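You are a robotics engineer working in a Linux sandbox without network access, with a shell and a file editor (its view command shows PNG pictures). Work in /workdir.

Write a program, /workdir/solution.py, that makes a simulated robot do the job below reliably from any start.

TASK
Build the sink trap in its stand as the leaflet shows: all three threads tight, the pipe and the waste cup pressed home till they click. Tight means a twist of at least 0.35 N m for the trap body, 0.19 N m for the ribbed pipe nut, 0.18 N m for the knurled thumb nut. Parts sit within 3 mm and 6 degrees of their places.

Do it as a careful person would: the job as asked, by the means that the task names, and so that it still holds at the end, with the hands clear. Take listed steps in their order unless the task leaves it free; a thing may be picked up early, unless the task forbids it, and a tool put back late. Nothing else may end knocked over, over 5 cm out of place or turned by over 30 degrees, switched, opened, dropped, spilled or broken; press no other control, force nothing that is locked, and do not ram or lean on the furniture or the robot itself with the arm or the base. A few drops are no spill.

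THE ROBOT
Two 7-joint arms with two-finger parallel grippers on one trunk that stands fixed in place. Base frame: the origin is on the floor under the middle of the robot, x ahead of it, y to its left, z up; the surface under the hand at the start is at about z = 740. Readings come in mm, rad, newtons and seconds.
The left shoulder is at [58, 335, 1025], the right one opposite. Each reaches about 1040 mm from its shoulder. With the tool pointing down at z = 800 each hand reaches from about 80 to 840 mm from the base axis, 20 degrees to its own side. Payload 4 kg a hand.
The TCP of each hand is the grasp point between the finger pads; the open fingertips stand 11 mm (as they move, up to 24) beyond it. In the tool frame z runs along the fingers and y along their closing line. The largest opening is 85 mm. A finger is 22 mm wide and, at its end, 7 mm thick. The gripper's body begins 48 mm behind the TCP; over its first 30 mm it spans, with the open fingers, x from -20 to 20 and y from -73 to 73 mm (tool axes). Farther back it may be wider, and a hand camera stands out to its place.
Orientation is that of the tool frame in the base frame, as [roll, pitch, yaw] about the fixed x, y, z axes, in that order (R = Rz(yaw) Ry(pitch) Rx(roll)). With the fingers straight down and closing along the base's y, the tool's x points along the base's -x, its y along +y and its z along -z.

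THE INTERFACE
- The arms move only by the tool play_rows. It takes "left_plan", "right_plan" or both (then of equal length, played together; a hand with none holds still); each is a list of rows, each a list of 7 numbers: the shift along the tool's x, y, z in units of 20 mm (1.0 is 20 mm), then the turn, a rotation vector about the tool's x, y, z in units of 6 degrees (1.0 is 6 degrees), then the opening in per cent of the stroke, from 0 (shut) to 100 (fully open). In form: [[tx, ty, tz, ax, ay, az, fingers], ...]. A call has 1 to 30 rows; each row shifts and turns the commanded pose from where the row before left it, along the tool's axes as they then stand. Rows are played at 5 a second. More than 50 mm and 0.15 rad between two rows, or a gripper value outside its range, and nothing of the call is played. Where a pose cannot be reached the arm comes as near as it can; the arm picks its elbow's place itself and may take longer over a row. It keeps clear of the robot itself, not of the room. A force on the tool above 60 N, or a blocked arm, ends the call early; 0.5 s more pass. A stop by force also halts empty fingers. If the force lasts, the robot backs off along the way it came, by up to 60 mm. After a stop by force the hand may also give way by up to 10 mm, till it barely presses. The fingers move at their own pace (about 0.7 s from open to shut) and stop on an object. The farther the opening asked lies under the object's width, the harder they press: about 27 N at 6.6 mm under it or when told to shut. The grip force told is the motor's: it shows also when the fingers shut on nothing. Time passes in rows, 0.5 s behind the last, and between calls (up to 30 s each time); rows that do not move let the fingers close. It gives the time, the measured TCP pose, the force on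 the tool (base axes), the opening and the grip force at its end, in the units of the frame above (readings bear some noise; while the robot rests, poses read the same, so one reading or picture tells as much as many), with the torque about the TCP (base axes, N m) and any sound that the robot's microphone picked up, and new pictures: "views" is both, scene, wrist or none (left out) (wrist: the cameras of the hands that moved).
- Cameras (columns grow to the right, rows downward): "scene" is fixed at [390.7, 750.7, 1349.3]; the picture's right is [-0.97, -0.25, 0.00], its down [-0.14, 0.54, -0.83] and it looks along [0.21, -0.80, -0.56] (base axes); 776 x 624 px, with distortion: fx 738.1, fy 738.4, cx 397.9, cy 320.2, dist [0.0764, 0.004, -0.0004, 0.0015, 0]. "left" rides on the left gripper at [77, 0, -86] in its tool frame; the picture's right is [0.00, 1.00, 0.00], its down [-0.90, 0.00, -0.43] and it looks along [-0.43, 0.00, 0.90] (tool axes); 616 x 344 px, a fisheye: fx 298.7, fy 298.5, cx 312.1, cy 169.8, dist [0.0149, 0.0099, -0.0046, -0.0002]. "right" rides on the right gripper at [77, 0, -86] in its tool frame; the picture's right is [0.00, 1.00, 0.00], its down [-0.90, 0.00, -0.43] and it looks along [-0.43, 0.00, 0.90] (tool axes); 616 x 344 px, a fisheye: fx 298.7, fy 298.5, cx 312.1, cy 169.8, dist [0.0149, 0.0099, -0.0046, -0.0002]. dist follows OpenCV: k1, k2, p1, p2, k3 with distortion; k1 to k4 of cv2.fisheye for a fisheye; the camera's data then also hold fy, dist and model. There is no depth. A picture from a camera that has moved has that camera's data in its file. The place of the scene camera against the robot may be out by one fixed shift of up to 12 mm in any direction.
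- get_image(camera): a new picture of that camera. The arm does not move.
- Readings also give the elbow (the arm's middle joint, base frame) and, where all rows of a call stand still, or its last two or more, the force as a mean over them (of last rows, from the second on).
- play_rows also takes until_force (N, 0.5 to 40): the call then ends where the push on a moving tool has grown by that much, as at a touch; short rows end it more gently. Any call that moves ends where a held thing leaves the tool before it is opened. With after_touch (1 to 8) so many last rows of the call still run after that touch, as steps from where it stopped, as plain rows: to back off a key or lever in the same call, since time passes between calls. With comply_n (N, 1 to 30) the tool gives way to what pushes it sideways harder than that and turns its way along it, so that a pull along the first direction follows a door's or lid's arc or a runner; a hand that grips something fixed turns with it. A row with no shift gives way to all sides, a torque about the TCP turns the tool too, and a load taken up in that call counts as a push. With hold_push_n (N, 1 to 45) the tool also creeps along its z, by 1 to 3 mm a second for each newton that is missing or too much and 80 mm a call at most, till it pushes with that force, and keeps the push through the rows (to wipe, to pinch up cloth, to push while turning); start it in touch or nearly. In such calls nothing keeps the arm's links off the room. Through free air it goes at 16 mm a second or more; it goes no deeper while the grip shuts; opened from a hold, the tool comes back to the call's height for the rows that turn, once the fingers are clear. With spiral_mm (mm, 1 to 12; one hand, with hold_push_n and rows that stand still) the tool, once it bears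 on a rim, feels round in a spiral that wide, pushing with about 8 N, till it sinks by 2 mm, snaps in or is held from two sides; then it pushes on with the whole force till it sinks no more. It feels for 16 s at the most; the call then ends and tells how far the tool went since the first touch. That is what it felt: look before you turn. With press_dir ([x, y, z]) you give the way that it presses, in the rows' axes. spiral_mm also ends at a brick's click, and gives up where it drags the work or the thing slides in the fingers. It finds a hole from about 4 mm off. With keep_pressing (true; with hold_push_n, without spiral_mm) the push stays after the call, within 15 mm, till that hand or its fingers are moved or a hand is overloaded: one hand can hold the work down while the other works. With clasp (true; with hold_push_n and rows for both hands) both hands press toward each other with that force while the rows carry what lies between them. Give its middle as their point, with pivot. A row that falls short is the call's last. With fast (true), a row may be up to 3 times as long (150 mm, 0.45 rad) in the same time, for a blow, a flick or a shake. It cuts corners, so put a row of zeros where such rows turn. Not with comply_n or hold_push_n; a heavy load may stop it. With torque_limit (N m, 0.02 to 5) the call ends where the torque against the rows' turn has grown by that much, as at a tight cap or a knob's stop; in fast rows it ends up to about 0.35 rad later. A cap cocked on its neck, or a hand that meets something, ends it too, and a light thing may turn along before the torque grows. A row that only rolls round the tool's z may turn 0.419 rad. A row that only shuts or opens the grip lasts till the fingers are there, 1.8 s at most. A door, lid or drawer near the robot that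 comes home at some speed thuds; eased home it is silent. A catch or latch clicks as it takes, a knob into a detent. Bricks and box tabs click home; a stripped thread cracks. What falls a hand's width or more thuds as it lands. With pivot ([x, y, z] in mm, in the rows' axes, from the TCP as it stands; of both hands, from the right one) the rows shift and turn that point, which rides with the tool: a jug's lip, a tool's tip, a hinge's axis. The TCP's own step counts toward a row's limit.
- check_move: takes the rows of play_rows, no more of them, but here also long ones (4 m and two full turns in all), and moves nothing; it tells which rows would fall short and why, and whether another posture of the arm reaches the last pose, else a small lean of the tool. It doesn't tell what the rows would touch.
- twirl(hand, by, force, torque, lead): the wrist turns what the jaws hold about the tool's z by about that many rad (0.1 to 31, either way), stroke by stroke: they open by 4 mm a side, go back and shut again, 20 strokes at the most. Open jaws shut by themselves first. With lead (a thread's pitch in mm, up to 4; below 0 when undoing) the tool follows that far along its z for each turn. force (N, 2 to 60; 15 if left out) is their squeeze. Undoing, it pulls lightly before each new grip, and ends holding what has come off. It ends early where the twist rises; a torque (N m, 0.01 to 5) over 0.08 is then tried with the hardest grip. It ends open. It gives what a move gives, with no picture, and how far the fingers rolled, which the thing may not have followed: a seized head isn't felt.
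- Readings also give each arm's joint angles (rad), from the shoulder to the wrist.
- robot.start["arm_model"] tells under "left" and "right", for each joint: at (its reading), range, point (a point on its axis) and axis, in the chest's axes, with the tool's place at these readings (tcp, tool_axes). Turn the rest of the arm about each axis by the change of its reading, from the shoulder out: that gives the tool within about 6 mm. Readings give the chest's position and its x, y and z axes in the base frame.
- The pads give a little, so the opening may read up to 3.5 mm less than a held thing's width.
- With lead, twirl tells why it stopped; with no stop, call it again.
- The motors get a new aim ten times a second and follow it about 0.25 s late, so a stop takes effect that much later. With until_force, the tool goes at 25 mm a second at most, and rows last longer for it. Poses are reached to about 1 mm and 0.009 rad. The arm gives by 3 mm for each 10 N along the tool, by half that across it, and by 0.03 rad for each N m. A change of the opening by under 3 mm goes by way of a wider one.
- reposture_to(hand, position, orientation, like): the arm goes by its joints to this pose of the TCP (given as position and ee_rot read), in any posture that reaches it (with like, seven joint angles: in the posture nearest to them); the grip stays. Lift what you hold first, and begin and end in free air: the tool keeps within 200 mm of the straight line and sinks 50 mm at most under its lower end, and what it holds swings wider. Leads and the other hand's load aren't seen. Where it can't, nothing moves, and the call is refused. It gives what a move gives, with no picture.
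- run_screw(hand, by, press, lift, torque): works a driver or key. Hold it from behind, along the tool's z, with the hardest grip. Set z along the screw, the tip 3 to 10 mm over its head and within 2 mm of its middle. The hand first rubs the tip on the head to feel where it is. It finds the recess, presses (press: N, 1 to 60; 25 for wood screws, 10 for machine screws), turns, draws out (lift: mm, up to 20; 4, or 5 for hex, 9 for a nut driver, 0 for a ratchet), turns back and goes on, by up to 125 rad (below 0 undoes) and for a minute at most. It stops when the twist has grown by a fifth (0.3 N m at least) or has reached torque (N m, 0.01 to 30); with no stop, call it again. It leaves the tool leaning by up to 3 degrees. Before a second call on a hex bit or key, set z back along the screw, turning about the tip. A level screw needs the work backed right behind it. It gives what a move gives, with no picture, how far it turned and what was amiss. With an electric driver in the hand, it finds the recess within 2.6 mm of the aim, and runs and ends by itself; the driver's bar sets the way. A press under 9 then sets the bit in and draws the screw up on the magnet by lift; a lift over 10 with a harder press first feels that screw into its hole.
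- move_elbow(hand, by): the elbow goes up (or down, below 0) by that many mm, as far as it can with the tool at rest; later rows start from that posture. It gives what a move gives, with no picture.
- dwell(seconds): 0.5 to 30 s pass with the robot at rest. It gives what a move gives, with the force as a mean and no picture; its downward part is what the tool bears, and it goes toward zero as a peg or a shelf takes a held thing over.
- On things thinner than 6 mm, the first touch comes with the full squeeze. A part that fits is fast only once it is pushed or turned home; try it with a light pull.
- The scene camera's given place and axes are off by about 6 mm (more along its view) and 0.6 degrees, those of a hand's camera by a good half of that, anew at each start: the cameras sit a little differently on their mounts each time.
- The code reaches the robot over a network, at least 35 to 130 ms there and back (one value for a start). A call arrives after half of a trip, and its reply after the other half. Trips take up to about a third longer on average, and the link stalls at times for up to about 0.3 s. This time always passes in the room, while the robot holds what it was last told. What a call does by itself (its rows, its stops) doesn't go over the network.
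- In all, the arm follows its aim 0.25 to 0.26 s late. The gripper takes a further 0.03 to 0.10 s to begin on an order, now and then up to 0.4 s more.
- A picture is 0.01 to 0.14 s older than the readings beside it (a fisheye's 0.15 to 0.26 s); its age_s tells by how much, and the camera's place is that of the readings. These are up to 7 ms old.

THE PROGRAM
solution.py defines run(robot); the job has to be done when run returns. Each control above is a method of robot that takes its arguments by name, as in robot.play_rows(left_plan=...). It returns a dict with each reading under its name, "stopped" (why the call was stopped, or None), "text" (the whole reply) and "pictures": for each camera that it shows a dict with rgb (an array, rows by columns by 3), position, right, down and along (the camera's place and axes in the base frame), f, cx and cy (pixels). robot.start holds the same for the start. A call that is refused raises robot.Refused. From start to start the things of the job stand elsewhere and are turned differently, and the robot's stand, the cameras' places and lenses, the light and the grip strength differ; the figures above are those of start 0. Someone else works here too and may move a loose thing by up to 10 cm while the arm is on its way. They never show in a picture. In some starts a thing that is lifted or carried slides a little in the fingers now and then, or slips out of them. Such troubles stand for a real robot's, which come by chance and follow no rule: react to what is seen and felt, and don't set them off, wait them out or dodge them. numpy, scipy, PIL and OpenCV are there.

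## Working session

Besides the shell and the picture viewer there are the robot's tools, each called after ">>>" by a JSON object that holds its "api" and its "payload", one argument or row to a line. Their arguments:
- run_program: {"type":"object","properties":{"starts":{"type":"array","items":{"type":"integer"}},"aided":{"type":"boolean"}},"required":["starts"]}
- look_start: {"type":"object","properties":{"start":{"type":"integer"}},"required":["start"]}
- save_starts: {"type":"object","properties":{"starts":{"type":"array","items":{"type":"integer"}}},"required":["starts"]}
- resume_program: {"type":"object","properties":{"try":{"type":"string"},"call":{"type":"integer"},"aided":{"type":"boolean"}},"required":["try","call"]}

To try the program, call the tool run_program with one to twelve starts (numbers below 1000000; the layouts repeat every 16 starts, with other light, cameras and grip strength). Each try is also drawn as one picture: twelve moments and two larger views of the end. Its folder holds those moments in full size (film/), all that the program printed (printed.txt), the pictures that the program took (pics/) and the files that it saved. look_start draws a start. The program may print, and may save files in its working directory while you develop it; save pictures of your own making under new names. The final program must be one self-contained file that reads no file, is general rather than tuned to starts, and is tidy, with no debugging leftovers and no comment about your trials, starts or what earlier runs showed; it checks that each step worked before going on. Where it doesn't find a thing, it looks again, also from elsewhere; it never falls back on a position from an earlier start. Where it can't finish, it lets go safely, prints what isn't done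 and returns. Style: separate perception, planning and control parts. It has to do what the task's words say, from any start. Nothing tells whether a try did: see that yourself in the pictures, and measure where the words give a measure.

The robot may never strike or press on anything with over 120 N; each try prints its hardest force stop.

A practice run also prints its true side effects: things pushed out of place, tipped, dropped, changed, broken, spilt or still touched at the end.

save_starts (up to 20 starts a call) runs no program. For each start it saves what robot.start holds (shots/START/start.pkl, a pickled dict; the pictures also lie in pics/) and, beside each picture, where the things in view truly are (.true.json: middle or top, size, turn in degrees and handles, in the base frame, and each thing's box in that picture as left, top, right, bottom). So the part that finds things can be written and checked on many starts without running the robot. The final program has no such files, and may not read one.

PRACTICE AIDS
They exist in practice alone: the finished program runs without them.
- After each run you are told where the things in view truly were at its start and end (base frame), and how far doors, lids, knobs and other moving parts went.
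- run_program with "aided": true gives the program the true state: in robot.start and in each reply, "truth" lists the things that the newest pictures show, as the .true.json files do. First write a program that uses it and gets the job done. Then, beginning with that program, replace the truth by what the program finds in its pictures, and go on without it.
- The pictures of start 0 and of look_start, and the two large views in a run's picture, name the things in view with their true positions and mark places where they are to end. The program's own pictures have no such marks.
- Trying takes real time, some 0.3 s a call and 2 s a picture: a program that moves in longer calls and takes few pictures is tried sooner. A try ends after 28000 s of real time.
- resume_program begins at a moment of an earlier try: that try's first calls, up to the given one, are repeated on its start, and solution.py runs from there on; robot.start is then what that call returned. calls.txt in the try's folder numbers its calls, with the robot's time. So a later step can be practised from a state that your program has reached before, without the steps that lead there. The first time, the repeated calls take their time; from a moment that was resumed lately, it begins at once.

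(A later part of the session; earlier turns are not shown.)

>>> {"api": "run_program", "payload": {
  "starts": [80,81,82,83,84,86,88,90,92,93,95,87],
  "aided": true
}}

```text
start 80: the program ran to its end; ended at 443 s after 264 calls; force stops 0; side effects: trap knob is still touched; picture: runs/053_start80/film.png
truly, at the start (base frame, mm): trap stand middle [565.0, -65.0, 769.0], turned -33.0 degrees; trap bowl middle [773.0, 216.0, 778.0], turned 50.0 degrees; bowl seal middle [705.0, 120.0, 756.0], turned -90.0 degrees; pipe seal middle [745.0, -190.0, 757.0], turned -90.0 degrees; sink gasket middle [650.0, -310.0, 756.0], turned -90.0 degrees; steel waste flange middle [450.0, -363.0, 748.0], turned 76.0 degrees; trap body middle [698.0, 350.0, 781.0], turned -34.0 degrees; inlet pipe middle [439.0, 100.0, 755.0], turned -89.0 degrees; ribbed pipe nut middle [734.0, -337.0, 756.0], turned -82.0 degrees; waste cup middle [822.0, -306.0, 768.0], turned 94.0 degrees; knurled thumb nut middle [783.0, 1.0, 762.0], turned 110.0 degrees; green drying board middle [655.0, -40.0, 747.0], turned -90.0 degrees
truly, at the end (base frame, mm): trap stand middle [560.0, 1.0, 769.0], turned -90.0 degrees; trap bowl middle [773.0, 216.0, 778.0], turned 50.0 degrees; bowl seal middle [705.0, 120.0, 756.0], turned -90.0 degrees; pipe seal middle [745.0, -190.0, 757.0], turned -90.0 degrees; sink gasket middle [650.0, -310.0, 756.0], turned -90.0 degrees; steel waste flange middle [450.0, -363.0, 748.0], turned 76.0 degrees; trap body middle [698.0, 350.0, 781.0], turned -34.0 degrees; inlet pipe middle [370.0, 142.0, 779.0], turned 125.0 degrees; ribbed pipe nut middle [734.0, -337.0, 756.0], turned -82.0 degrees; waste cup middle [822.0, -306.0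, 768.0], turned 94.0 degrees; knurled thumb nut middle [471.0, -179.0, 790.0], turned 126.0 degrees; green drying board middle [655.0, -40.0, 747.0], turned -90.0 degrees
ok inlet pipe; regain thumb nut: there is no place for the thumb nut.
regain thumb nut: there is no place for the thumb nut.
regain thumb nut: there is no place for the thumb nut.
LOST thumb nut
Traceback (most recent call last):
  File "solution.py", line 2469, in run
    try: _run(Counting(robot))
         ~~~~^^^^^^^^^^^^^^^^^
  File "solution.py", line 2494, in _run
    empty_hands(rig)
    ~~~~~~~~~~~^^^^^
  File "solution.py", line 1988, in empty_hands
    set_down(rig, arm)
    ~~~~~~~~^^^^^^^^^^
  File "solution.py", line 1974, in set_down
    raise Trouble(f"there is no place for the {part.name}")
<run_path>.Trouble: there is no place for the thumb nut

time 443.2 cpu 83 calls 264 pics 65 MB 197

start 81: the program ran to its end; ended at 1299 s after 934 calls; force stops 0; side effects: trap bowl was dropped, not set down; trap flange was dropped, not set down; trap knob was dropped, not set down; picture: runs/053_start81/film.png
truly, at the start (base frame, mm): trap stand middle [605.0, 41.0, 769.0], turned 24.0 degrees; trap bowl middle [649.0, 457.0, 778.0], turned -68.0 degrees; bowl seal middle [705.0, 220.0, 756.0], turned -90.0 degrees; pipe seal middle [745.0, -90.0, 757.0], turned -90.0 degrees; sink gasket middle [650.0, -210.0, 756.0], turned -90.0 degrees; steel waste flange middle [534.0, -130.0, 754.0], turned -126.0 degrees; trap body middle [474.0, 228.0, 777.0], turned 156.0 degrees; inlet pipe middle [740.0, 303.0, 786.0], turned -132.0 degrees; ribbed pipe nut middle [416.0, 60.0, 749.0], turned 8.0 degrees; waste cup middle [773.0, -163.0, 771.0], turned 122.0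 degrees; knurled thumb nut middle [677.0, -153.0, 762.0], turned -1.0 degrees; green drying board middle [655.0, 60.0, 747.0], turned -90.0 degrees
truly, at the end (base frame, mm): trap stand middle [561.0, -2.0, 769.0], turned 90.0 degrees; trap bowl middle [612.0, 380.0, 778.0], turned -44.0 degrees; bowl seal middle [705.0, 220.0, 756.0], turned -90.0 degrees; pipe seal middle [591.0, -319.0, 750.0], turned -2.0 degrees; sink gasket middle [653.0, -222.0, 755.0], turned -72.0 degrees; steel waste flange middle [451.0, -180.0, 748.0], turned -113.0 degrees; trap body middle [333.0, -89.0, 774.0], turned -72.0 degrees; inlet pipe middle [740.0, 303.0, 786.0], turned -132.0 degrees; ribbed pipe nut middle [390.0, 120.0, 749.0], turned -61.0 degrees; waste cup middle [452.0, -319.0, 764.0], turned 19.0 degrees; knurled thumb nut middle [669.0, -378.0, 756.0], turned -66.0 degrees; green drying board middle [655.0, 60.0, 747.0], turned -90.0 degrees
ok waste cup; ok trap body; ok pipe nut; ok bowl; ok pipe seal; ok waste flange; ok thumb nut; time 1298.6 cpu 198 calls 934 pics 161 MB 196

start 82: the program ran to its end; ended at 1032 s after 753 calls; force stops 0; side effects: none; picture: runs/053_start82/film.png
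truly, at the start (base frame, mm): trap stand middle [459.0, -188.0, 766.0], turned 70.0 degrees; trap bowl middle [484.0, 186.0, 775.0], turned 117.0 degrees; bowl seal middle [705.0, 170.0, 756.0], turned -90.0 degrees; pipe seal middle [745.0, -140.0, 757.0], turned -90.0 degrees; sink gasket middle [650.0, -260.0, 756.0], turned -90.0 degrees; steel waste flange middle [792.0, -329.0, 754.0], turned 7.0 degrees; trap body middle [693.0, 287.0, 781.0], turned 179.0 degrees; inlet pipe middle [771.0, 134.0, 786.0], turned 50.0 degrees; ribbed pipe nut middle [669.0, -160.0, 756.0], turned 93.0 degrees; waste cup middle [693.0, -358.0, 771.0], turned -171.0 degrees; knurled thumb nut middle [778.0, -201.0, 762.0], turned 53.0 degrees; green drying board middle [655.0, 10.0, 747.0], turned -90.0 degrees
truly, at the end (base frame, mm): trap stand middle [560.0, 0.0, 769.0], turned 90.0 degrees; trap bowl middle [157.0, 103.0, 74.0], turned 105.0 degrees; bowl seal middle [713.0, 231.0, 749.0], turned 79.0 degrees; pipe seal middle [744.0, -139.0, 757.0], turned -80.0 degrees; sink gasket middle [568.0, -302.0, 749.0], turned 154.0 degrees; steel waste flange middle [669.0, -360.0, 754.0], turned 29.0 degrees; trap body middle [657.0, 318.0, 781.0], turned -179.0 degrees; inlet pipe middle [367.0, 99.0, 779.0], turned 48.0 degrees; ribbed pipe nut middle [409.0, -141.0, 749.0], turned 128.0 degrees; waste cup middle [429.0, -341.0, 764.0], turned -124.0 degrees; knurled thumb nut middle [649.0, -200.0, 762.0], turned 71.0 degrees; green drying board middle [655.0, 10.0, 747.0], turned -90.0 degrees; sink trap leaflet middle [932.0, 7.0, 873.0], turned -89.0 degrees
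regain bowl: the bowl is nowhere to be seen.
LOST bowl
ok pipe nut; ok sink gasket; ok inlet pipe; ok waste cup; ok thumb nut; ok trap body; ok waste flange; time 1032.0 cpu 207 calls 753 pics 156 MB 210

start 83: the program ran to its end; ended at 1179 s after 703 calls; force stops 0; side effects: trap flange was dropped, not set down; trap bowl was dropped, not set down; trap knob was dropped, not set down; picture: runs/053_start83/film.png
truly, at the start (base frame, mm): trap stand middle [729.0, -98.0, 769.0], turned 64.0 degrees; trap bowl middle [512.0, 8.0, 778.0], turned -11.0 degrees; bowl seal middle [705.0, 70.0, 756.0], turned -90.0 degrees; pipe seal middle [745.0, -240.0, 757.0], turned -90.0 degrees; sink gasket middle [650.0, -360.0, 756.0], turned -90.0 degrees; steel waste flange middle [522.0, -88.0, 754.0], turned 153.0 degrees; trap body middle [531.0, 230.0, 781.0], turned -29.0 degrees; inlet pipe middle [624.0, 151.0, 786.0], turned -46.0 degrees; ribbed pipe nut middle [618.0, 75.0, 756.0], turned 80.0 degrees; waste cup middle [792.0, -435.0, 771.0], turned -132.0 degrees; knurled thumb nut middle [708.0, -429.0, 762.0], turned 36.0 degrees; green drying board middle [655.0, -90.0, 747.0], turned -90.0 degrees
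truly, at the end (base frame, mm): trap stand middle [395.0, -2.0, 762.0], turned 90.0 degrees; trap bowl middle [582.0, 52.0, 776.0], turned -51.0 degrees; bowl seal middle [705.0, 70.0, 756.0], turned -90.0 degrees; pipe seal middle [629.0, -141.0, 750.0], turned -129.0 degrees; sink gasket middle [650.0, -360.0, 756.0], turned -90.0 degrees; steel waste flange middle [451.0, -201.0, 748.0], turned 156.0 degrees; trap body middle [531.0, 230.0, 781.0], turned -29.0 degrees; inlet pipe middle [475.0, 91.0, 755.0], turned 11.0 degrees; ribbed pipe nut middle [671.0, 200.0, 756.0], turned 96.0 degrees; waste cup middle [569.0, -261.0, 771.0], turned -30.0 degrees; knurled thumb nut middle [431.0, -321.0, 756.0], turned 153.0 degrees; green drying board middle [655.0, -90.0, 747.0], turned -90.0 degrees; linen tray middle [620.0, 640.0, 754.0], turned -90.0 degrees; sink trap leaflet middle [940.0, 6.0, 873.0], turned -88.0 degrees
regain inlet pipe: the inlet pipe cannot be gripped where it lies.
regain inlet pipe: the inlet pipe cannot be gripped where it lies.
regain inlet pipe: the inlet pipe cannot be gripped where it lies.
LOST inlet pipe
ok pipe nut; ok thumb nut; regain bowl: the bowl does not stay where it is seen.
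regain bowl: the bowl does not stay where it is seen.
regain bowl: the bowl does not stay where it is seen.
LOST bowl
ok pipe seal; ok waste flange; ok waste cup; time 1179.2 cpu 173 calls 703 pics 225 MB 205

start 84: the program ran to its end; ended at 1147 s after 729 calls; force stops 0; side effects: trap bowl was dropped, not set down; trap knob was dropped, not set down; trap flange was dropped, not set down; picture: runs/053_start84/film.png
truly, at the start (base frame, mm): trap stand middle [559.0, -164.0, 769.0], turned 84.0 degrees; trap bowl middle [720.0, -40.0, 778.0], turned 6.0 degrees; bowl seal middle [657.0, 128.0, 756.0], turned -91.0 degrees; pipe seal middle [693.0, -183.0, 757.0], turned -91.0 degrees; sink gasket middle [597.0, -302.0, 756.0], turned -91.0 degrees; steel waste flange middle [467.0, -339.0, 754.0], turned -104.0 degrees; trap body middle [540.0, 193.0, 781.0], turned -22.0 degrees; inlet pipe middle [710.0, 230.0, 786.0], turned -153.0 degrees; ribbed pipe nut middle [435.0, 28.0, 754.0], turned 168.0 degrees; waste cup middle [705.0, -390.0, 771.0], turned -22.0 degrees; knurled thumb nut middle [541.0, -368.0, 762.0], turned 70.0 degrees; green drying board middle [605.0, -32.0, 747.0], turned -91.0 degrees
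truly, at the end (base frame, mm): trap stand middle [561.0, -1.0, 769.0], turned 90.0 degrees; trap bowl middle [371.0, 100.0, 771.0], turned 103.0 degrees; bowl seal middle [652.0, 130.0, 758.0], turned -101.0 degrees; pipe seal middle [693.0, -183.0, 757.0], turned -91.0 degrees; sink gasket middle [670.0, -319.0, 749.0], turned 100.0 degrees; steel waste flange middle [392.0, -339.0, 748.0], turned 164.0 degrees; trap body middle [638.0, 172.0, 780.0], turned -136.0 degrees; inlet pipe middle [371.0, -200.0, 779.0], turned 108.0 degrees; ribbed pipe nut middle [370.0, -60.0, 749.0], turned 150.0 degrees; waste cup middle [510.0, -200.0, 771.0], turned 45.0 degrees; knurled thumb nut middle [551.0, -358.0, 762.0], turned 116.0 degrees; green drying board middle [605.0, -32.0, 747.0], turned -91.0 degrees; linen tray middle [570.0, 690.0, 754.0], turned -90.0 degrees
ok pipe nut; regain trap body: the trap body cannot be gripped where it lies.
regain trap body: the trap body cannot be gripped where it lies.
regain trap body: the trap body cannot be gripped where it lies.
LOST trap body
ok waste cup; ok waste flange; ok bowl; ok inlet pipe; ok sink gasket; ok thumb nut; time 1147.3 cpu 202 calls 729 pics 168 MB 196

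start 86: the program ran to its end; ended at 1222 s after 1164 calls; force stops 0; side effects: trap knob was dropped, not set down; trap bowl was dropped, not set down; trap flange was dropped, not set down; picture: runs/053_start86/film.png
truly, at the start (base frame, mm): trap stand middle [742.0, 282.0, 769.0], turned -49.0 degrees; trap bowl middle [527.0, 98.0, 778.0], turned -43.0 degrees; bowl seal middle [705.0, 120.0, 756.0], turned -90.0 degrees; pipe seal middle [745.0, -190.0, 757.0], turned -90.0 degrees; sink gasket middle [650.0, -310.0, 756.0], turned -90.0 degrees; steel waste flange middle [414.0, -157.0, 748.0], turned -102.0 degrees; trap body middle [578.0, 319.0, 781.0], turned -141.0 degrees; inlet pipe middle [773.0, -74.0, 786.0], turned 17.0 degrees; ribbed pipe nut middle [791.0, 79.0, 756.0], turned 134.0 degrees; waste cup middle [563.0, -129.0, 771.0], turned 76.0 degrees; knurled thumb nut middle [644.0, 7.0, 762.0], turned -114.0 degrees; green drying board middle [655.0, -40.0, 747.0], turned -90.0 degrees; linen tray middle [620.0, 690.0, 754.0], turned -90.0 degrees
truly, at the end (base frame, mm): trap stand middle [425.0, -16.0, 762.0], turned -90.0 degrees; trap bowl middle [452.0, 377.0, 771.0], turned -168.0 degrees; bowl seal middle [541.0, 65.0, 749.0], turned -106.0 degrees; pipe seal middle [745.0, -190.0, 757.0], turned -90.0 degrees; sink gasket middle [650.0, -310.0, 756.0], turned -90.0 degrees; steel waste flange middle [390.0, -220.0, 748.0], turned -119.0 degrees; trap body middle [565.0, 250.0, 781.0], turned -124.0 degrees; inlet pipe middle [671.0, -83.0, 786.0], turned -20.0 degrees; ribbed pipe nut middle [449.0, -361.0, 749.0], turned 100.0 degrees; waste cup middle [563.0, -129.0, 771.0], turned 76.0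 degrees; knurled thumb nut middle [680.0, 56.0, 762.0], turned -105.0 degrees; green drying board middle [655.0, -40.0, 747.0], turned -90.0 degrees; sink trap leaflet middle [935.0, -40.0, 873.0], turned -90.0 degrees
ok trap body; ok bowl; ok thumb nut; ok waste flange; regain bowl seal: the bowl seal is nowhere to be seen.
LOST bowl seal
regain pipe nut: the pipe nut left the fingers.
ok pipe nut; drop inlet pipe: the inlet pipe left the fingers.
ok inlet pipe; time 1221.7 cpu 266 calls 1164 pics 181 MB 213

start 88: the program ran to its end; ended at 1254 s after 803 calls; force stops 0; side effects: trap flange was dropped, not set down; trap knob was dropped, not set down; trap bowl was dropped, not set down; picture: runs/053_start88/film.png
truly, at the start (base frame, mm): trap stand middle [608.0, 34.0, 769.0], turned -95.0 degrees; trap bowl middle [768.0, -50.0, 778.0], turned -131.0 degrees; bowl seal middle [705.0, 170.0, 756.0], turned -90.0 degrees; pipe seal middle [745.0, -140.0, 757.0], turned -90.0 degrees; sink gasket middle [650.0, -260.0, 756.0], turned -90.0 degrees; steel waste flange middle [566.0, -354.0, 754.0], turned -167.0 degrees; trap body middle [466.0, 109.0, 776.0], turned 172.0 degrees; inlet pipe middle [447.0, 249.0, 755.0], turned 88.0 degrees; ribbed pipe nut middle [374.0, -43.0, 749.0], turned -57.0 degrees; waste cup middle [786.0, -338.0, 771.0], turned 90.0 degrees; knurled thumb nut middle [796.0, -126.0, 762.0], turned 13.0 degrees; green drying board middle [655.0, 10.0, 747.0], turned -90.0 degrees
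truly, at the end (base frame, mm): trap stand middle [590.0, -1.0, 769.0], turned -91.0 degrees; trap bowl middle [450.0, -158.0, 771.0], turned -171.0 degrees; bowl seal middle [738.0, 74.0, 749.0], turned 124.0 degrees; pipe seal middle [755.0, -141.0, 754.0], turned -88.0 degrees; sink gasket middle [650.0, -260.0, 756.0], turned -90.0 degrees; steel waste flange middle [549.0, -339.0, 754.0], turned 122.0 degrees; trap body middle [343.0, -11.0, 774.0], turned 129.0 degrees; inlet pipe middle [514.0, 137.0, 762.0], turned 50.0 degrees; ribbed pipe nut middle [329.0, 140.0, 749.0], turned -38.0 degrees; waste cup middle [763.0, -103.0, 771.0], turned 82.0 degrees; knurled thumb nut middle [389.0, -359.0, 756.0], turned 27.0 degrees; green drying board middle [655.0, 10.0, 747.0], turned -90.0 degrees
regain inlet pipe: the inlet pipe cannot be gripped where it lies.
regain inlet pipe: the inlet pipe cannot be gripped where it lies.
regain inlet pipe: the inlet pipe cannot be gripped where it lies.
LOST inlet pipe
regain waste cup: the waste cup cannot be gripped where it lies.
regain waste cup: the waste cup cannot be gripped where it lies.
regain waste cup: the waste cup cannot be gripped where it lies.
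LOST waste cup
drop pipe nut: a move was stopped: stopped in row 6 (right hand): the arm was blocked (upper arm on something outside); the commanded pose is now the measured one.
ok pipe nut; ok bowl; ok thumb nut; ok waste flange; regain bowl seal: the bowl seal is nowhere to be seen.
LOST bowl seal
ok trap body; time 1253.7 cpu 249 calls 803 pics 181 MB 212

start 90: the program ran to its end; ended at 1226 s after 937 calls; force stops 0; side effects: trap knob was dropped, not set down; trap flange was dropped, not set down; trap bowl was dropped, not set down; trap body was dropped, not set down; picture: runs/053_start90/film.png
truly, at the start (base frame, mm): trap stand middle [653.0, 26.0, 769.0], turned 91.0 degrees; trap bowl middle [546.0, 242.0, 778.0], turned -179.0 degrees; bowl seal middle [705.0, 220.0, 756.0], turned -90.0 degrees; pipe seal middle [745.0, -90.0, 757.0], turned -90.0 degrees; sink gasket middle [650.0, -210.0, 756.0], turned -90.0 degrees; steel waste flange middle [737.0, -251.0, 754.0], turned -72.0 degrees; trap body middle [495.0, 124.0, 781.0], turned -176.0 degrees; inlet pipe middle [390.0, 202.0, 779.0], turned 89.0 degrees; ribbed pipe nut middle [496.0, -176.0, 756.0], turned -69.0 degrees; waste cup middle [778.0, 40.0, 771.0], turned -128.0 degrees; knurled thumb nut middle [445.0, -3.0, 756.0], turned 139.0 degrees; green drying board middle [655.0, 60.0, 747.0], turned -90.0 degrees
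truly, at the end (base frame, mm): trap stand middle [576.0, -1.0, 769.0], turned 90.0 degrees; trap bowl middle [635.0, 336.0, 778.0], turned -168.0 degrees; bowl seal middle [705.0, 220.0, 756.0], turned -90.0 degrees; pipe seal middle [835.0, -19.0, 755.0], turned 138.0 degrees; sink gasket middle [650.0, -210.0, 756.0], turned -90.0 degrees; steel waste flange middle [550.0, -301.0, 754.0], turned -67.0 degrees; trap body middle [388.0, -288.0, 774.0], turned -111.0 degrees; inlet pipe middle [331.0, 101.0, 779.0], turned 112.0 degrees; ribbed pipe nut middle [412.0, -121.0, 749.0], turned -121.0 degrees; waste cup middle [371.0, 219.0, 764.0], turned -94.0 degrees; knurled thumb nut middle [330.0, -40.0, 756.0], turned -133.0 degrees; green drying board middle [655.0, 60.0, 747.0], turned -90.0 degrees
ok pipe nut; ok bowl; ok inlet pipe; regain pipe seal: the pipe seal is nowhere to be seen.
LOST pipe seal
ok waste flange; ok thumb nut; ok trap body; regain waste cup: the waste cup left the fingers.
ok waste cup; time 1225.8 cpu 202 calls 937 pics 174 MB 214

start 92: the program ran to its end; ended at 1271 s after 877 calls; force stops 0; side effects: trap bowl on the floor; picture: runs/053_start92/film.png
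truly, at the start (base frame, mm): trap stand middle [623.0, -88.0, 769.0], turned 171.0 degrees; trap bowl middle [410.0, 17.0, 771.0], turned -147.0 degrees; bowl seal middle [705.0, 120.0, 756.0], turned -90.0 degrees; pipe seal middle [745.0, -190.0, 757.0], turned -90.0 degrees; sink gasket middle [650.0, -310.0, 756.0], turned -90.0 degrees; steel waste flange middle [434.0, -109.0, 748.0], turned 103.0 degrees; trap body middle [780.0, 294.0, 781.0], turned -174.0 degrees; inlet pipe middle [632.0, 117.0, 786.0], turned 137.0 degrees; ribbed pipe nut middle [444.0, -255.0, 749.0], turned 131.0 degrees; waste cup middle [777.0, -52.0, 771.0], turned 40.0 degrees; knurled thumb nut middle [512.0, -213.0, 762.0], turned 175.0 degrees; green drying board middle [655.0, -40.0, 747.0], turned -90.0 degrees
truly, at the end (base frame, mm): trap stand middle [545.0, 1.0, 769.0], turned -91.0 degrees; bowl seal middle [705.0, 120.0, 756.0], turned -90.0 degrees; pipe seal middle [745.0, -190.0, 757.0], turned -90.0 degrees; sink gasket middle [650.0, -310.0, 756.0], turned -90.0 degrees; steel waste flange middle [389.0, -139.0, 748.0], turned 104.0 degrees; trap body middle [628.0, 332.0, 786.0], turned 0.0 degrees; inlet pipe middle [632.0, 117.0, 786.0], turned 137.0 degrees; ribbed pipe nut middle [538.0, -163.0, 756.0], turned 172.0 degrees; waste cup middle [824.0, 9.0, 773.0], turned 128.0 degrees; knurled thumb nut middle [464.0, -266.0, 753.0], turned -16.0 degrees
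regain waste cup: the waste cup is nowhere to be seen.
LOST waste cup
ok waste flange; regain bowl: the bowl is nowhere to be seen.
LOST bowl
regain thumb nut: a hand did not get to its goal.
regain thumb nut: a hand did not get to its goal.
regain thumb nut: a hand did not get to its goal.
LOST thumb nut
drop pipe nut: the right hand met something.
regain pipe nut: a hand did not get to its goal.
regain pipe nut: a hand did not get to its goal.
regain pipe nut: a hand did not get to its goal.
LOST pipe nut
time 1271.1 cpu 319 calls 877 pics 153 MB 230

start 93: the program ran to its end; ended at 1183 s after 952 calls; force stops 0; side effects: trap cup is still touched; picture: runs/053_start93/film.png
truly, at the start (base frame, mm): trap stand middle [527.0, 66.0, 769.0], turned 1.0 degrees; trap bowl middle [355.0, 122.0, 771.0], turned 161.0 degrees; bowl seal middle [655.0, 170.0, 756.0], turned -90.0 degrees; pipe seal middle [695.0, -140.0, 757.0], turned -90.0 degrees; sink gasket middle [600.0, -260.0, 756.0], turned -90.0 degrees; steel waste flange middle [701.0, -261.0, 754.0], turned -85.0 degrees; trap body middle [544.0, 224.0, 781.0], turned 86.0 degrees; inlet pipe middle [614.0, 351.0, 786.0], turned -24.0 degrees; ribbed pipe nut middle [605.0, -111.0, 756.0], turned 156.0 degrees; waste cup middle [424.0, -75.0, 764.0], turned 34.0 degrees; knurled thumb nut middle [392.0, -197.0, 755.0], turned -59.0 degrees; green drying board middle [605.0, 10.0, 747.0], turned -90.0 degrees
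truly, at the end (base frame, mm): trap stand middle [527.0, 66.0, 769.0], turned 1.0 degrees; trap bowl middle [311.0, 120.0, 771.0], turned 139.0 degrees; bowl seal middle [655.0, 170.0, 756.0], turned -90.0 degrees; pipe seal middle [695.0, -140.0, 757.0], turned -90.0 degrees; sink gasket middle [533.0, -219.0, 749.0], turned -60.0 degrees; steel waste flange middle [670.0, -280.0, 754.0], turned -70.0 degrees; trap body middle [341.0, -66.0, 774.0], turned -27.0 degrees; inlet pipe middle [670.0, 322.0, 786.0], turned 0.0 degrees; ribbed pipe nut middle [591.0, -119.0, 756.0], turned 144.0 degrees; waste cup middle [176.0, -24.0, 760.0], turned -173.0 degrees; knurled thumb nut middle [390.0, -318.0, 756.0], turned 134.0 degrees; green drying board middle [605.0, 10.0, 747.0], turned -90.0 degrees
ok sink gasket; ok thumb nut; ok pipe nut; regain waste cup: the waste cup is nowhere to be seen.
LOST waste cup
drop waste flange: the waste flange left the fingers.
ok waste flange; ok bowl; regain inlet pipe: the inlet pipe does not stay where it is seen.
ok inlet pipe; ok trap body; time 1183.2 cpu 218 calls 952 pics 187 MB 212

start 95: the program ran to its end; ended at 1043 s after 697 calls; force stops 0; side effects: none; picture: runs/053_start95/film.png
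truly, at the start (base frame, mm): trap stand middle [605.0, -40.0, 769.0], turned -90.0 degrees; trap bowl middle [436.0, -116.0, 776.0], turned -113.0 degrees; bowl seal middle [655.0, 120.0, 756.0], turned -90.0 degrees; pipe seal middle [695.0, -190.0, 757.0], turned -90.0 degrees; sink gasket middle [600.0, -310.0, 756.0], turned -90.0 degrees; steel waste flange middle [487.0, -233.0, 754.0], turned 119.0 degrees; trap body middle [692.0, 322.0, 781.0], turned -4.0 degrees; inlet pipe middle [500.0, 192.0, 786.0], turned -94.0 degrees; ribbed pipe nut middle [597.0, -158.0, 756.0], turned -84.0 degrees; waste cup middle [729.0, -281.0, 771.0], turned 146.0 degrees; knurled thumb nut middle [391.0, 124.0, 756.0], turned -60.0 degrees; green drying board middle [605.0, -40.0, 747.0], turned -90.0 degrees
truly, at the end (base frame, mm): trap stand middle [531.0, -1.0, 769.0], turned -91.0 degrees; trap bowl middle [390.0, -340.0, 771.0], turned 3.0 degrees; bowl seal middle [628.0, 181.0, 749.0], turned 33.0 degrees; pipe seal middle [696.0, -190.0, 757.0], turned -88.0 degrees; sink gasket middle [600.0, -310.0, 756.0], turned -90.0 degrees; steel waste flange middle [488.0, -238.0, 754.0], turned 77.0 degrees; trap body middle [618.0, 308.0, 781.0], turned 38.0 degrees; inlet pipe middle [308.0, 3.0, 779.0], turned 60.0 degrees; ribbed pipe nut middle [589.0, -180.0, 756.0], turned -72.0 degrees; waste cup middle [349.0, -159.0, 764.0], turned 64.0 degrees; knurled thumb nut middle [350.0, 180.0, 756.0], turned 27.0 degrees; green drying board middle [605.0, -40.0, 747.0], turned -90.0 degrees; sink trap leaflet middle [897.0, 21.0, 873.0], turned -90.0 degrees; linen tray middle [570.0, 690.0, 754.0], turned -90.0 degrees
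ok thumb nut; ok pipe nut; ok bowl; ok waste cup; ok waste flange; ok inlet pipe; ok bowl seal; ok trap body; time 1043.2 cpu 151 calls 697 pics 164 MB 203

start 87: the program ran to its end; ended at 1161 s after 860 calls; force stops 0; side effects: trap knob was dropped, not set down; trap bowl was dropped, not set down; trap flange was dropped, not set down; picture: runs/053_start87/film.png
truly, at the start (base frame, mm): trap stand middle [640.0, -32.0, 769.0], turned 178.0 degrees; trap bowl middle [771.0, 318.0, 778.0], turned 145.0 degrees; bowl seal middle [705.0, 120.0, 756.0], turned -90.0 degrees; pipe seal middle [745.0, -190.0, 757.0], turned -90.0 degrees; sink gasket middle [650.0, -310.0, 756.0], turned -90.0 degrees; steel waste flange middle [766.0, -369.0, 754.0], turned 118.0 degrees; trap body middle [478.0, 16.0, 778.0], turned -88.0 degrees; inlet pipe middle [505.0, 259.0, 786.0], turned -21.0 degrees; ribbed pipe nut middle [576.0, -178.0, 756.0], turned -101.0 degrees; waste cup middle [786.0, -81.0, 771.0], turned -24.0 degrees; knurled thumb nut middle [832.0, -283.0, 753.0], turned 83.0 degrees; green drying board middle [655.0, -40.0, 747.0], turned -90.0 degrees
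truly, at the end (base frame, mm): trap stand middle [427.0, -119.0, 762.0], turned -91.0 degrees; trap bowl middle [630.0, 162.0, 778.0], turned 127.0 degrees; bowl seal middle [582.0, 105.0, 749.0], turned -113.0 degrees; pipe seal middle [745.0, -190.0, 757.0], turned -90.0 degrees; sink gasket middle [650.0, -310.0, 756.0], turned -90.0 degrees; steel waste flange middle [838.0, -365.0, 751.0], turned 123.0 degrees; trap body middle [619.0, 2.0, 781.0], turned 2.0 degrees; inlet pipe middle [571.0, 300.0, 786.0], turned 0.0 degrees; ribbed pipe nut middle [629.0, -159.0, 756.0], turned -4.0 degrees; waste cup middle [450.0, -339.0, 764.0], turned -19.0 degrees; knurled thumb nut middle [426.0, -433.0, 753.0], turned -32.0 degrees; green drying board middle [655.0, -40.0, 747.0], turned -90.0 degrees
stand: the stand left the fingers.
regain waste flange: the waste flange cannot be gripped where it lies.
regain waste flange: the waste flange cannot be gripped where it lies.
regain waste flange: the waste flange cannot be gripped where it lies.
LOST waste flange
ok trap body; ok inlet pipe; regain bowl seal: the bowl seal is nowhere to be seen.
LOST bowl seal
ok pipe nut; ok bowl; regain thumb nut: the thumb nut is nowhere to be seen.
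LOST thumb nut
ok waste cup; time 1160.7 cpu 298 calls 860 pics 174 MB 214
```

```bash
cd /workdir; for s in 86 88 87; do grep -A6 "regain bowl seal$" runs/053_start$s/trace.txt | cut -c1-170; done; echo; grep -B12 -A3 "leant" runs/053_start88/trace.txt | cut -c1-230; echo; grep -n -m3 -B14 "travel fell short" runs/053_start92/trace.txt | cut -c1-260
```

```text
 542 #336 == regain bowl seal
 564 #353   found bowl seal None
 592 #373   found bowl seal None
 592 #373   found bowl L([451.7 379.1 740.8] t0.2 y0) a5571 s0.27 e0.72
 592 #373   found trap body L([570.9 261.1 748. ] t0.2 y-124) a20396 s0.58 e0.69
 592 #373   found inlet pipe L([772.8 -71.5 747.1] t0.6 y0) a8947 s0.61 e0.70
 592 #373   found pipe nut L([790.7  80.8 746.3] t1.6 y-0) a6754 s0.56 e0.74
1041 #680 == regain bowl seal
1044 #681   ! ['stops so far: 1']
1047 #684   ! ['stops so far: 1']
1049 #687   ! ['stops so far: 1']
1051 #688   ! ['stops so far: 1']
1053 #689   ! ['stops so far: 1']
1053 #689   elbow right [-7.  65.8  8. ] -> [-0.8  7.8  0.3] room 245
 562 #331 == regain bowl seal
 584 #347   found bowl seal None
 612 #366   found bowl seal None
 612 #366   found bowl L([771.1 317.4 747. ] t0.2 y0) a11944 s0.54 e0.71
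 612 #366   found trap body L([608.8   0.8 748. ] t0.7 y1) a29767 s0.65 e0.72
 612 #366   found inlet pipe L([571.1 299.  747.8] t0.2 y-0) a9648 s0.58 e0.64
 612 #366   found pipe nut L([ 575.7 -179.4  747.3] t0.4 y-0) a8955 s0.69 e0.81

 441 #244   found waste cup L([ 763.3 -100.4  794.9] t169.1 y180) a3131 s0.81 e0.54
 441 #244   > located waste cup L([ 763.3 -100.4  794.9] t169.1 y180) err [ 1.4 -2.6  0.1] T(760 -102 z739-802 t165 y80)
 441 #244 PRINT regain waste cup: the waste cup cannot be gripped where it lies.
 453 #251 PRINT LOST waste cup
 453 #251 == drop pipe nut
 453 #251 grasp pipe nut ('right', P([373.4 -43.8 765.7] y-135 l[ 0. -1.]), 0, 65)
 458 #255   again pipe nut L([375.  -43.6 739.9] t0.3 y-0) a2475 s0.82 e0.75
 458 #255   > close pipe nut L([375.1 -43.6 740. ] t0.0 y-0) err [ 1.1 -0.6  0.7] T(374 -43 z740-759 t0 y-57)
 465 #259   gripped pipe nut 47.9 35.2 [0.5 0.  0.4] [-0.9  0.2  0.7]
 466 #260   > lifted pipe nut L([374.6 -43.5 774.9] t0.2 y-0) err [-0.4 -0.5  0.6] T(375 -43 z775-794 t0 y-57)
 468 #261 DROP pipe nut P([414.1  -9.  921.4] y-138 l[23. 44.])
 470 #262   ! ['heard: thud']
 475 #264   ! ['the right upper arm leant on something, up to 41 N', 'stops so far: 1', 'stopped in row 6 (right hand): the arm was blocked (upper arm on something outside); the commanded pose is now the measured one']
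 475 #264 PRINT drop pipe nut: a move was stopped: stopped in row 6 (right hand): the arm was blocked (upper arm on something outside); the commanded pose is now the measured one.
 477 #265   ! ['the right upper arm leant on something, up to 14 N', 'stops so far: 1']
 478 #266   ! ['the right upper arm leant on something, up to 13 N', 'stops so far: 1']
 483 #267   ! ['the right upper arm leant on something, up to 18 N', 'stops so far: 1']
 483 #267   elbow right [-109.6  221.4   98.9] -> [-17.6  68.8   7.7] room 198
 484 #268   ! ['stops so far: 1']
 487 #269   ! ['stops so far: 1']

179- 723 #359   ! ['right hand out of reach, approached as far as the arm can: row 1']
180- 723 #359   elbow right [-196.8  227.4  273.9] -> [-196.8  227.5  273.9] room 77
181- 724 #360   ! ['right hand out of reach, approached as far as the arm can: row 1 (row 1: joint 6, 7 at its end (1 is at the shoulder); short by 7.0 mm and 0.087 rad)']
182- 725 #361   ! ['right hand out of reach, approached as far as the arm can: row 1']
183- 725 #361   elbow right [-201.9  226.9  280.2] -> [-201.9  226.9  280.2] room 77
184- 726 #362   ! ['right hand out of reach, approached as far as the arm can: row 1 (row 1: joint 6, 7 at its end (1 is at the shoulder); short by 6.0 mm and 0.087 rad)']
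185- 726 #363   ! ['right hand out of reach, approached as far as the arm can: row 1']
186- 726 #363   elbow right [-200.6  224.5  274.5] -> [-200.5  224.6  274.4] room 80
187- 727 #364   ! ['right hand out of reach, approached as far as the arm can: row 1 (row 1: joint 6, 7 at its end (1 is at the shoulder); short by 4.0 mm and 0.07 rad)']
188- 728 #365   ! ['right hand out of reach, approached as far as the arm can: row 1']
189- 728 #365   elbow right [-202.7  224.8  275.2] -> [-202.1  224.7  275. ] room 80
190- 729 #366   ! ['right hand out of reach, approached as far as the arm can: row 1 (row 1: joint 6, 7 at its end (1 is at the shoulder); short by 4.0 mm and 0.052 rad)']
191- 731 #368   ! ['right hand out of reach, approached as far as the arm can: row 1']
192- 731 #368   elbow right [-202.6  226.8  277.7] -> [-202.6  226.8  277.7] room 78
193: 731 #368   travel fell short [('left', P([ 517.1  307.9 1039.3] y83 l[ 7. -2.]), P([ 450.  330. 1050.] y45 l[0 0])), ('right', P([ 565.9 -319.3 1030.8] y-125 l[15.  0.]), P([ 450. -330. 1050.] y-45 l[0 0]))]
--
206- 739 #377   ! ['right hand out of reach, approached as far as the arm can: row 1']
207- 739 #377   elbow right [-213.1  233.   279.7] -> [-213.1  232.9  279.7] room 73
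208- 739 #378   ! ['right hand out of reach, approached as far as the arm can: row 1 (row 1: joint 6, 7 at its end (1 is at the shoulder); short by 7.0 mm and 0.105 rad)']
209- 740 #379   ! ['right hand out of reach, approached as far as the arm can: row 1']
210- 740 #379   elbow right [-216.1  229.1  278.8] -> [-215.5  229.   278.7] room 78
211- 741 #380   ! ['right hand out of reach, approached as far as the arm can: row 1 (row 1: joint 6, 7 at its end (1 is at the shoulder); short by 6.0 mm and 0.087 rad)']
212- 742 #381   ! ['right hand out of reach, approached as far as the arm can: row 1']
213- 742 #381   elbow right [-216.8  229.2  279. ] -> [-216.8  229.2  279.1] room 78
214- 743 #382   ! ['right hand out of reach, approached as far as the arm can: row 1 (row 1: joint 6, 7 at its end (1 is at the shoulder); short by 6.0 mm and 0.087 rad)']
215- 744 #383   ! ['right hand out of reach, approached as far as the arm can: row 1']
216- 744 #383   elbow right [-215.4  230.   281.1] -> [-216.5  231.9  281.5] room 75
217- 744 #384   ! ['right hand out of reach, approached as far as the arm can: row 1 (row 1: joint 6, 7 at its end (1 is at the shoulder); short by 4.0 mm and 0.07 rad)']
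218- 746 #386   ! ['right hand out of reach, approached as far as the arm can: row 1']
219- 746 #386   elbow right [-217.2  232.   281.7] -> [-217.3  232.   281.7] room 75
220: 746 #386   travel fell short [('left', P([ 474.3  319.9 1045.1] y60 l[ 3. -1.]), P([ 450.  330. 1050.] y45 l[0 0])), ('right', P([ 551.7 -310.  1027.9] y-121 l[15.  0.]), P([ 450. -330. 1050.] y-45 l[0 0]))]
--
232- 753 #394   ! ['right hand out of reach, approached as far as the arm can: row 1 (row 1: joint 6, 7 at its end (1 is at the shoulder); short by 8.0 mm and 0.105 rad)']
233- 754 #395   ! ['right hand out of reach, approached as far as the arm can: row 1']
234- 754 #395   elbow right [-219.4  233.4  282.1] -> [-219.4  233.4  282.1] room 75
235- 755 #396   ! ['right hand out of reach, approached as far as the arm can: row 1 (row 1: joint 6, 7 at its end (1 is at the shoulder); short by 7.0 mm and 0.105 rad)']
236- 756 #397   ! ['right hand out of reach, approached as far as the arm can: row 1']
237- 756 #397   elbow right [-221.   233.4  282.5] -> [-221.1  233.5  282.5] room 75
238- 757 #398   ! ['right hand out of reach, approached as far as the arm can: row 1 (row 1: joint 6, 7 at its end (1 is at the shoulder); short by 5.0 mm and 0.087 rad)']
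239- 758 #399   ! ['right hand out of reach, approached as far as the arm can: row 1']
240- 758 #399   elbow right [-222.7  233.6  282.9] -> [-222.7  233.6  282.9] room 75
241- 758 #400   ! ['right hand out of reach, approached as far as the arm can: row 1 (row 1: joint 6, 7 at its end (1 is at the shoulder); short by 4.0 mm and 0.07 rad)']
242- 759 #401   ! ['right hand out of reach, approached as far as the arm can: row 1']
243- 759 #401   elbow right [-223.5  232.5  280.1] -> [-227.2  232.1  282.8] room 76
244- 762 #404   ! ['right hand out of reach, approached as far as the arm can: row 1']
245- 762 #404   elbow right [-235.1  231.3  287.1] -> [-234.6  231.3  287. ] room 78
246: 762 #404   travel fell short [('left', P([ 460.2  325.2 1048.7] y51 l[ 1. -1.]), P([ 450.  330. 1050.] y45 l[0 0])), ('right', P([ 538.2 -302.  1025.8] y-118 l[16.  0.]), P([ 450. -330. 1050.] y-45 l[0 0]))]
```

```bash
cd /workdir; ls; wc -l src/*; cat dev/build.sh; ls dev | head -80
```

```text
dev
final.py
lib.py
pics
runs
shots
solution.py
src
start0
w
    26 src/a_head.py
   221 src/c_geom.py
   170 src/d_parts.py
   238 src/e_view.py
   356 src/f_find.py
   582 src/g_plan.py
   186 src/h_control.py
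   613 src/i_job.py
  2392 total
cd /workdir
cat src/[a-z]_*.py dev/hooks.py > lib.py
cat src/[a-z]_*.py | grep -v '#dev$' > final.py
if [ "$1" = final ]; then cp final.py solution.py; else cp lib.py solution.py; fi
python3 -c "import lib, final"
base.py
build.sh
cam.py
col.py
data.py
e1.py
e10.py
e11.py
e12.py
e13.py
e14.py
e15.py
e16.py
e17.py
e18.py
e19.py
e2.py
e20.py
e21.py
e22.py
e23.py
e24.py
e25.py
e26.py
e27.py
e28.py
e3.py
e4.py
e5.py
e6.py
e7.py
e8.py
e9.py
ed.py
fake.py
handgeo.py
hooks.py
mont.py
pr.sh
rec.py
restore.py
room.py
shape.py
tr.sh
x_bed.py
x_drop.py
x_release.py
x_rings.py
x_topple.py
```

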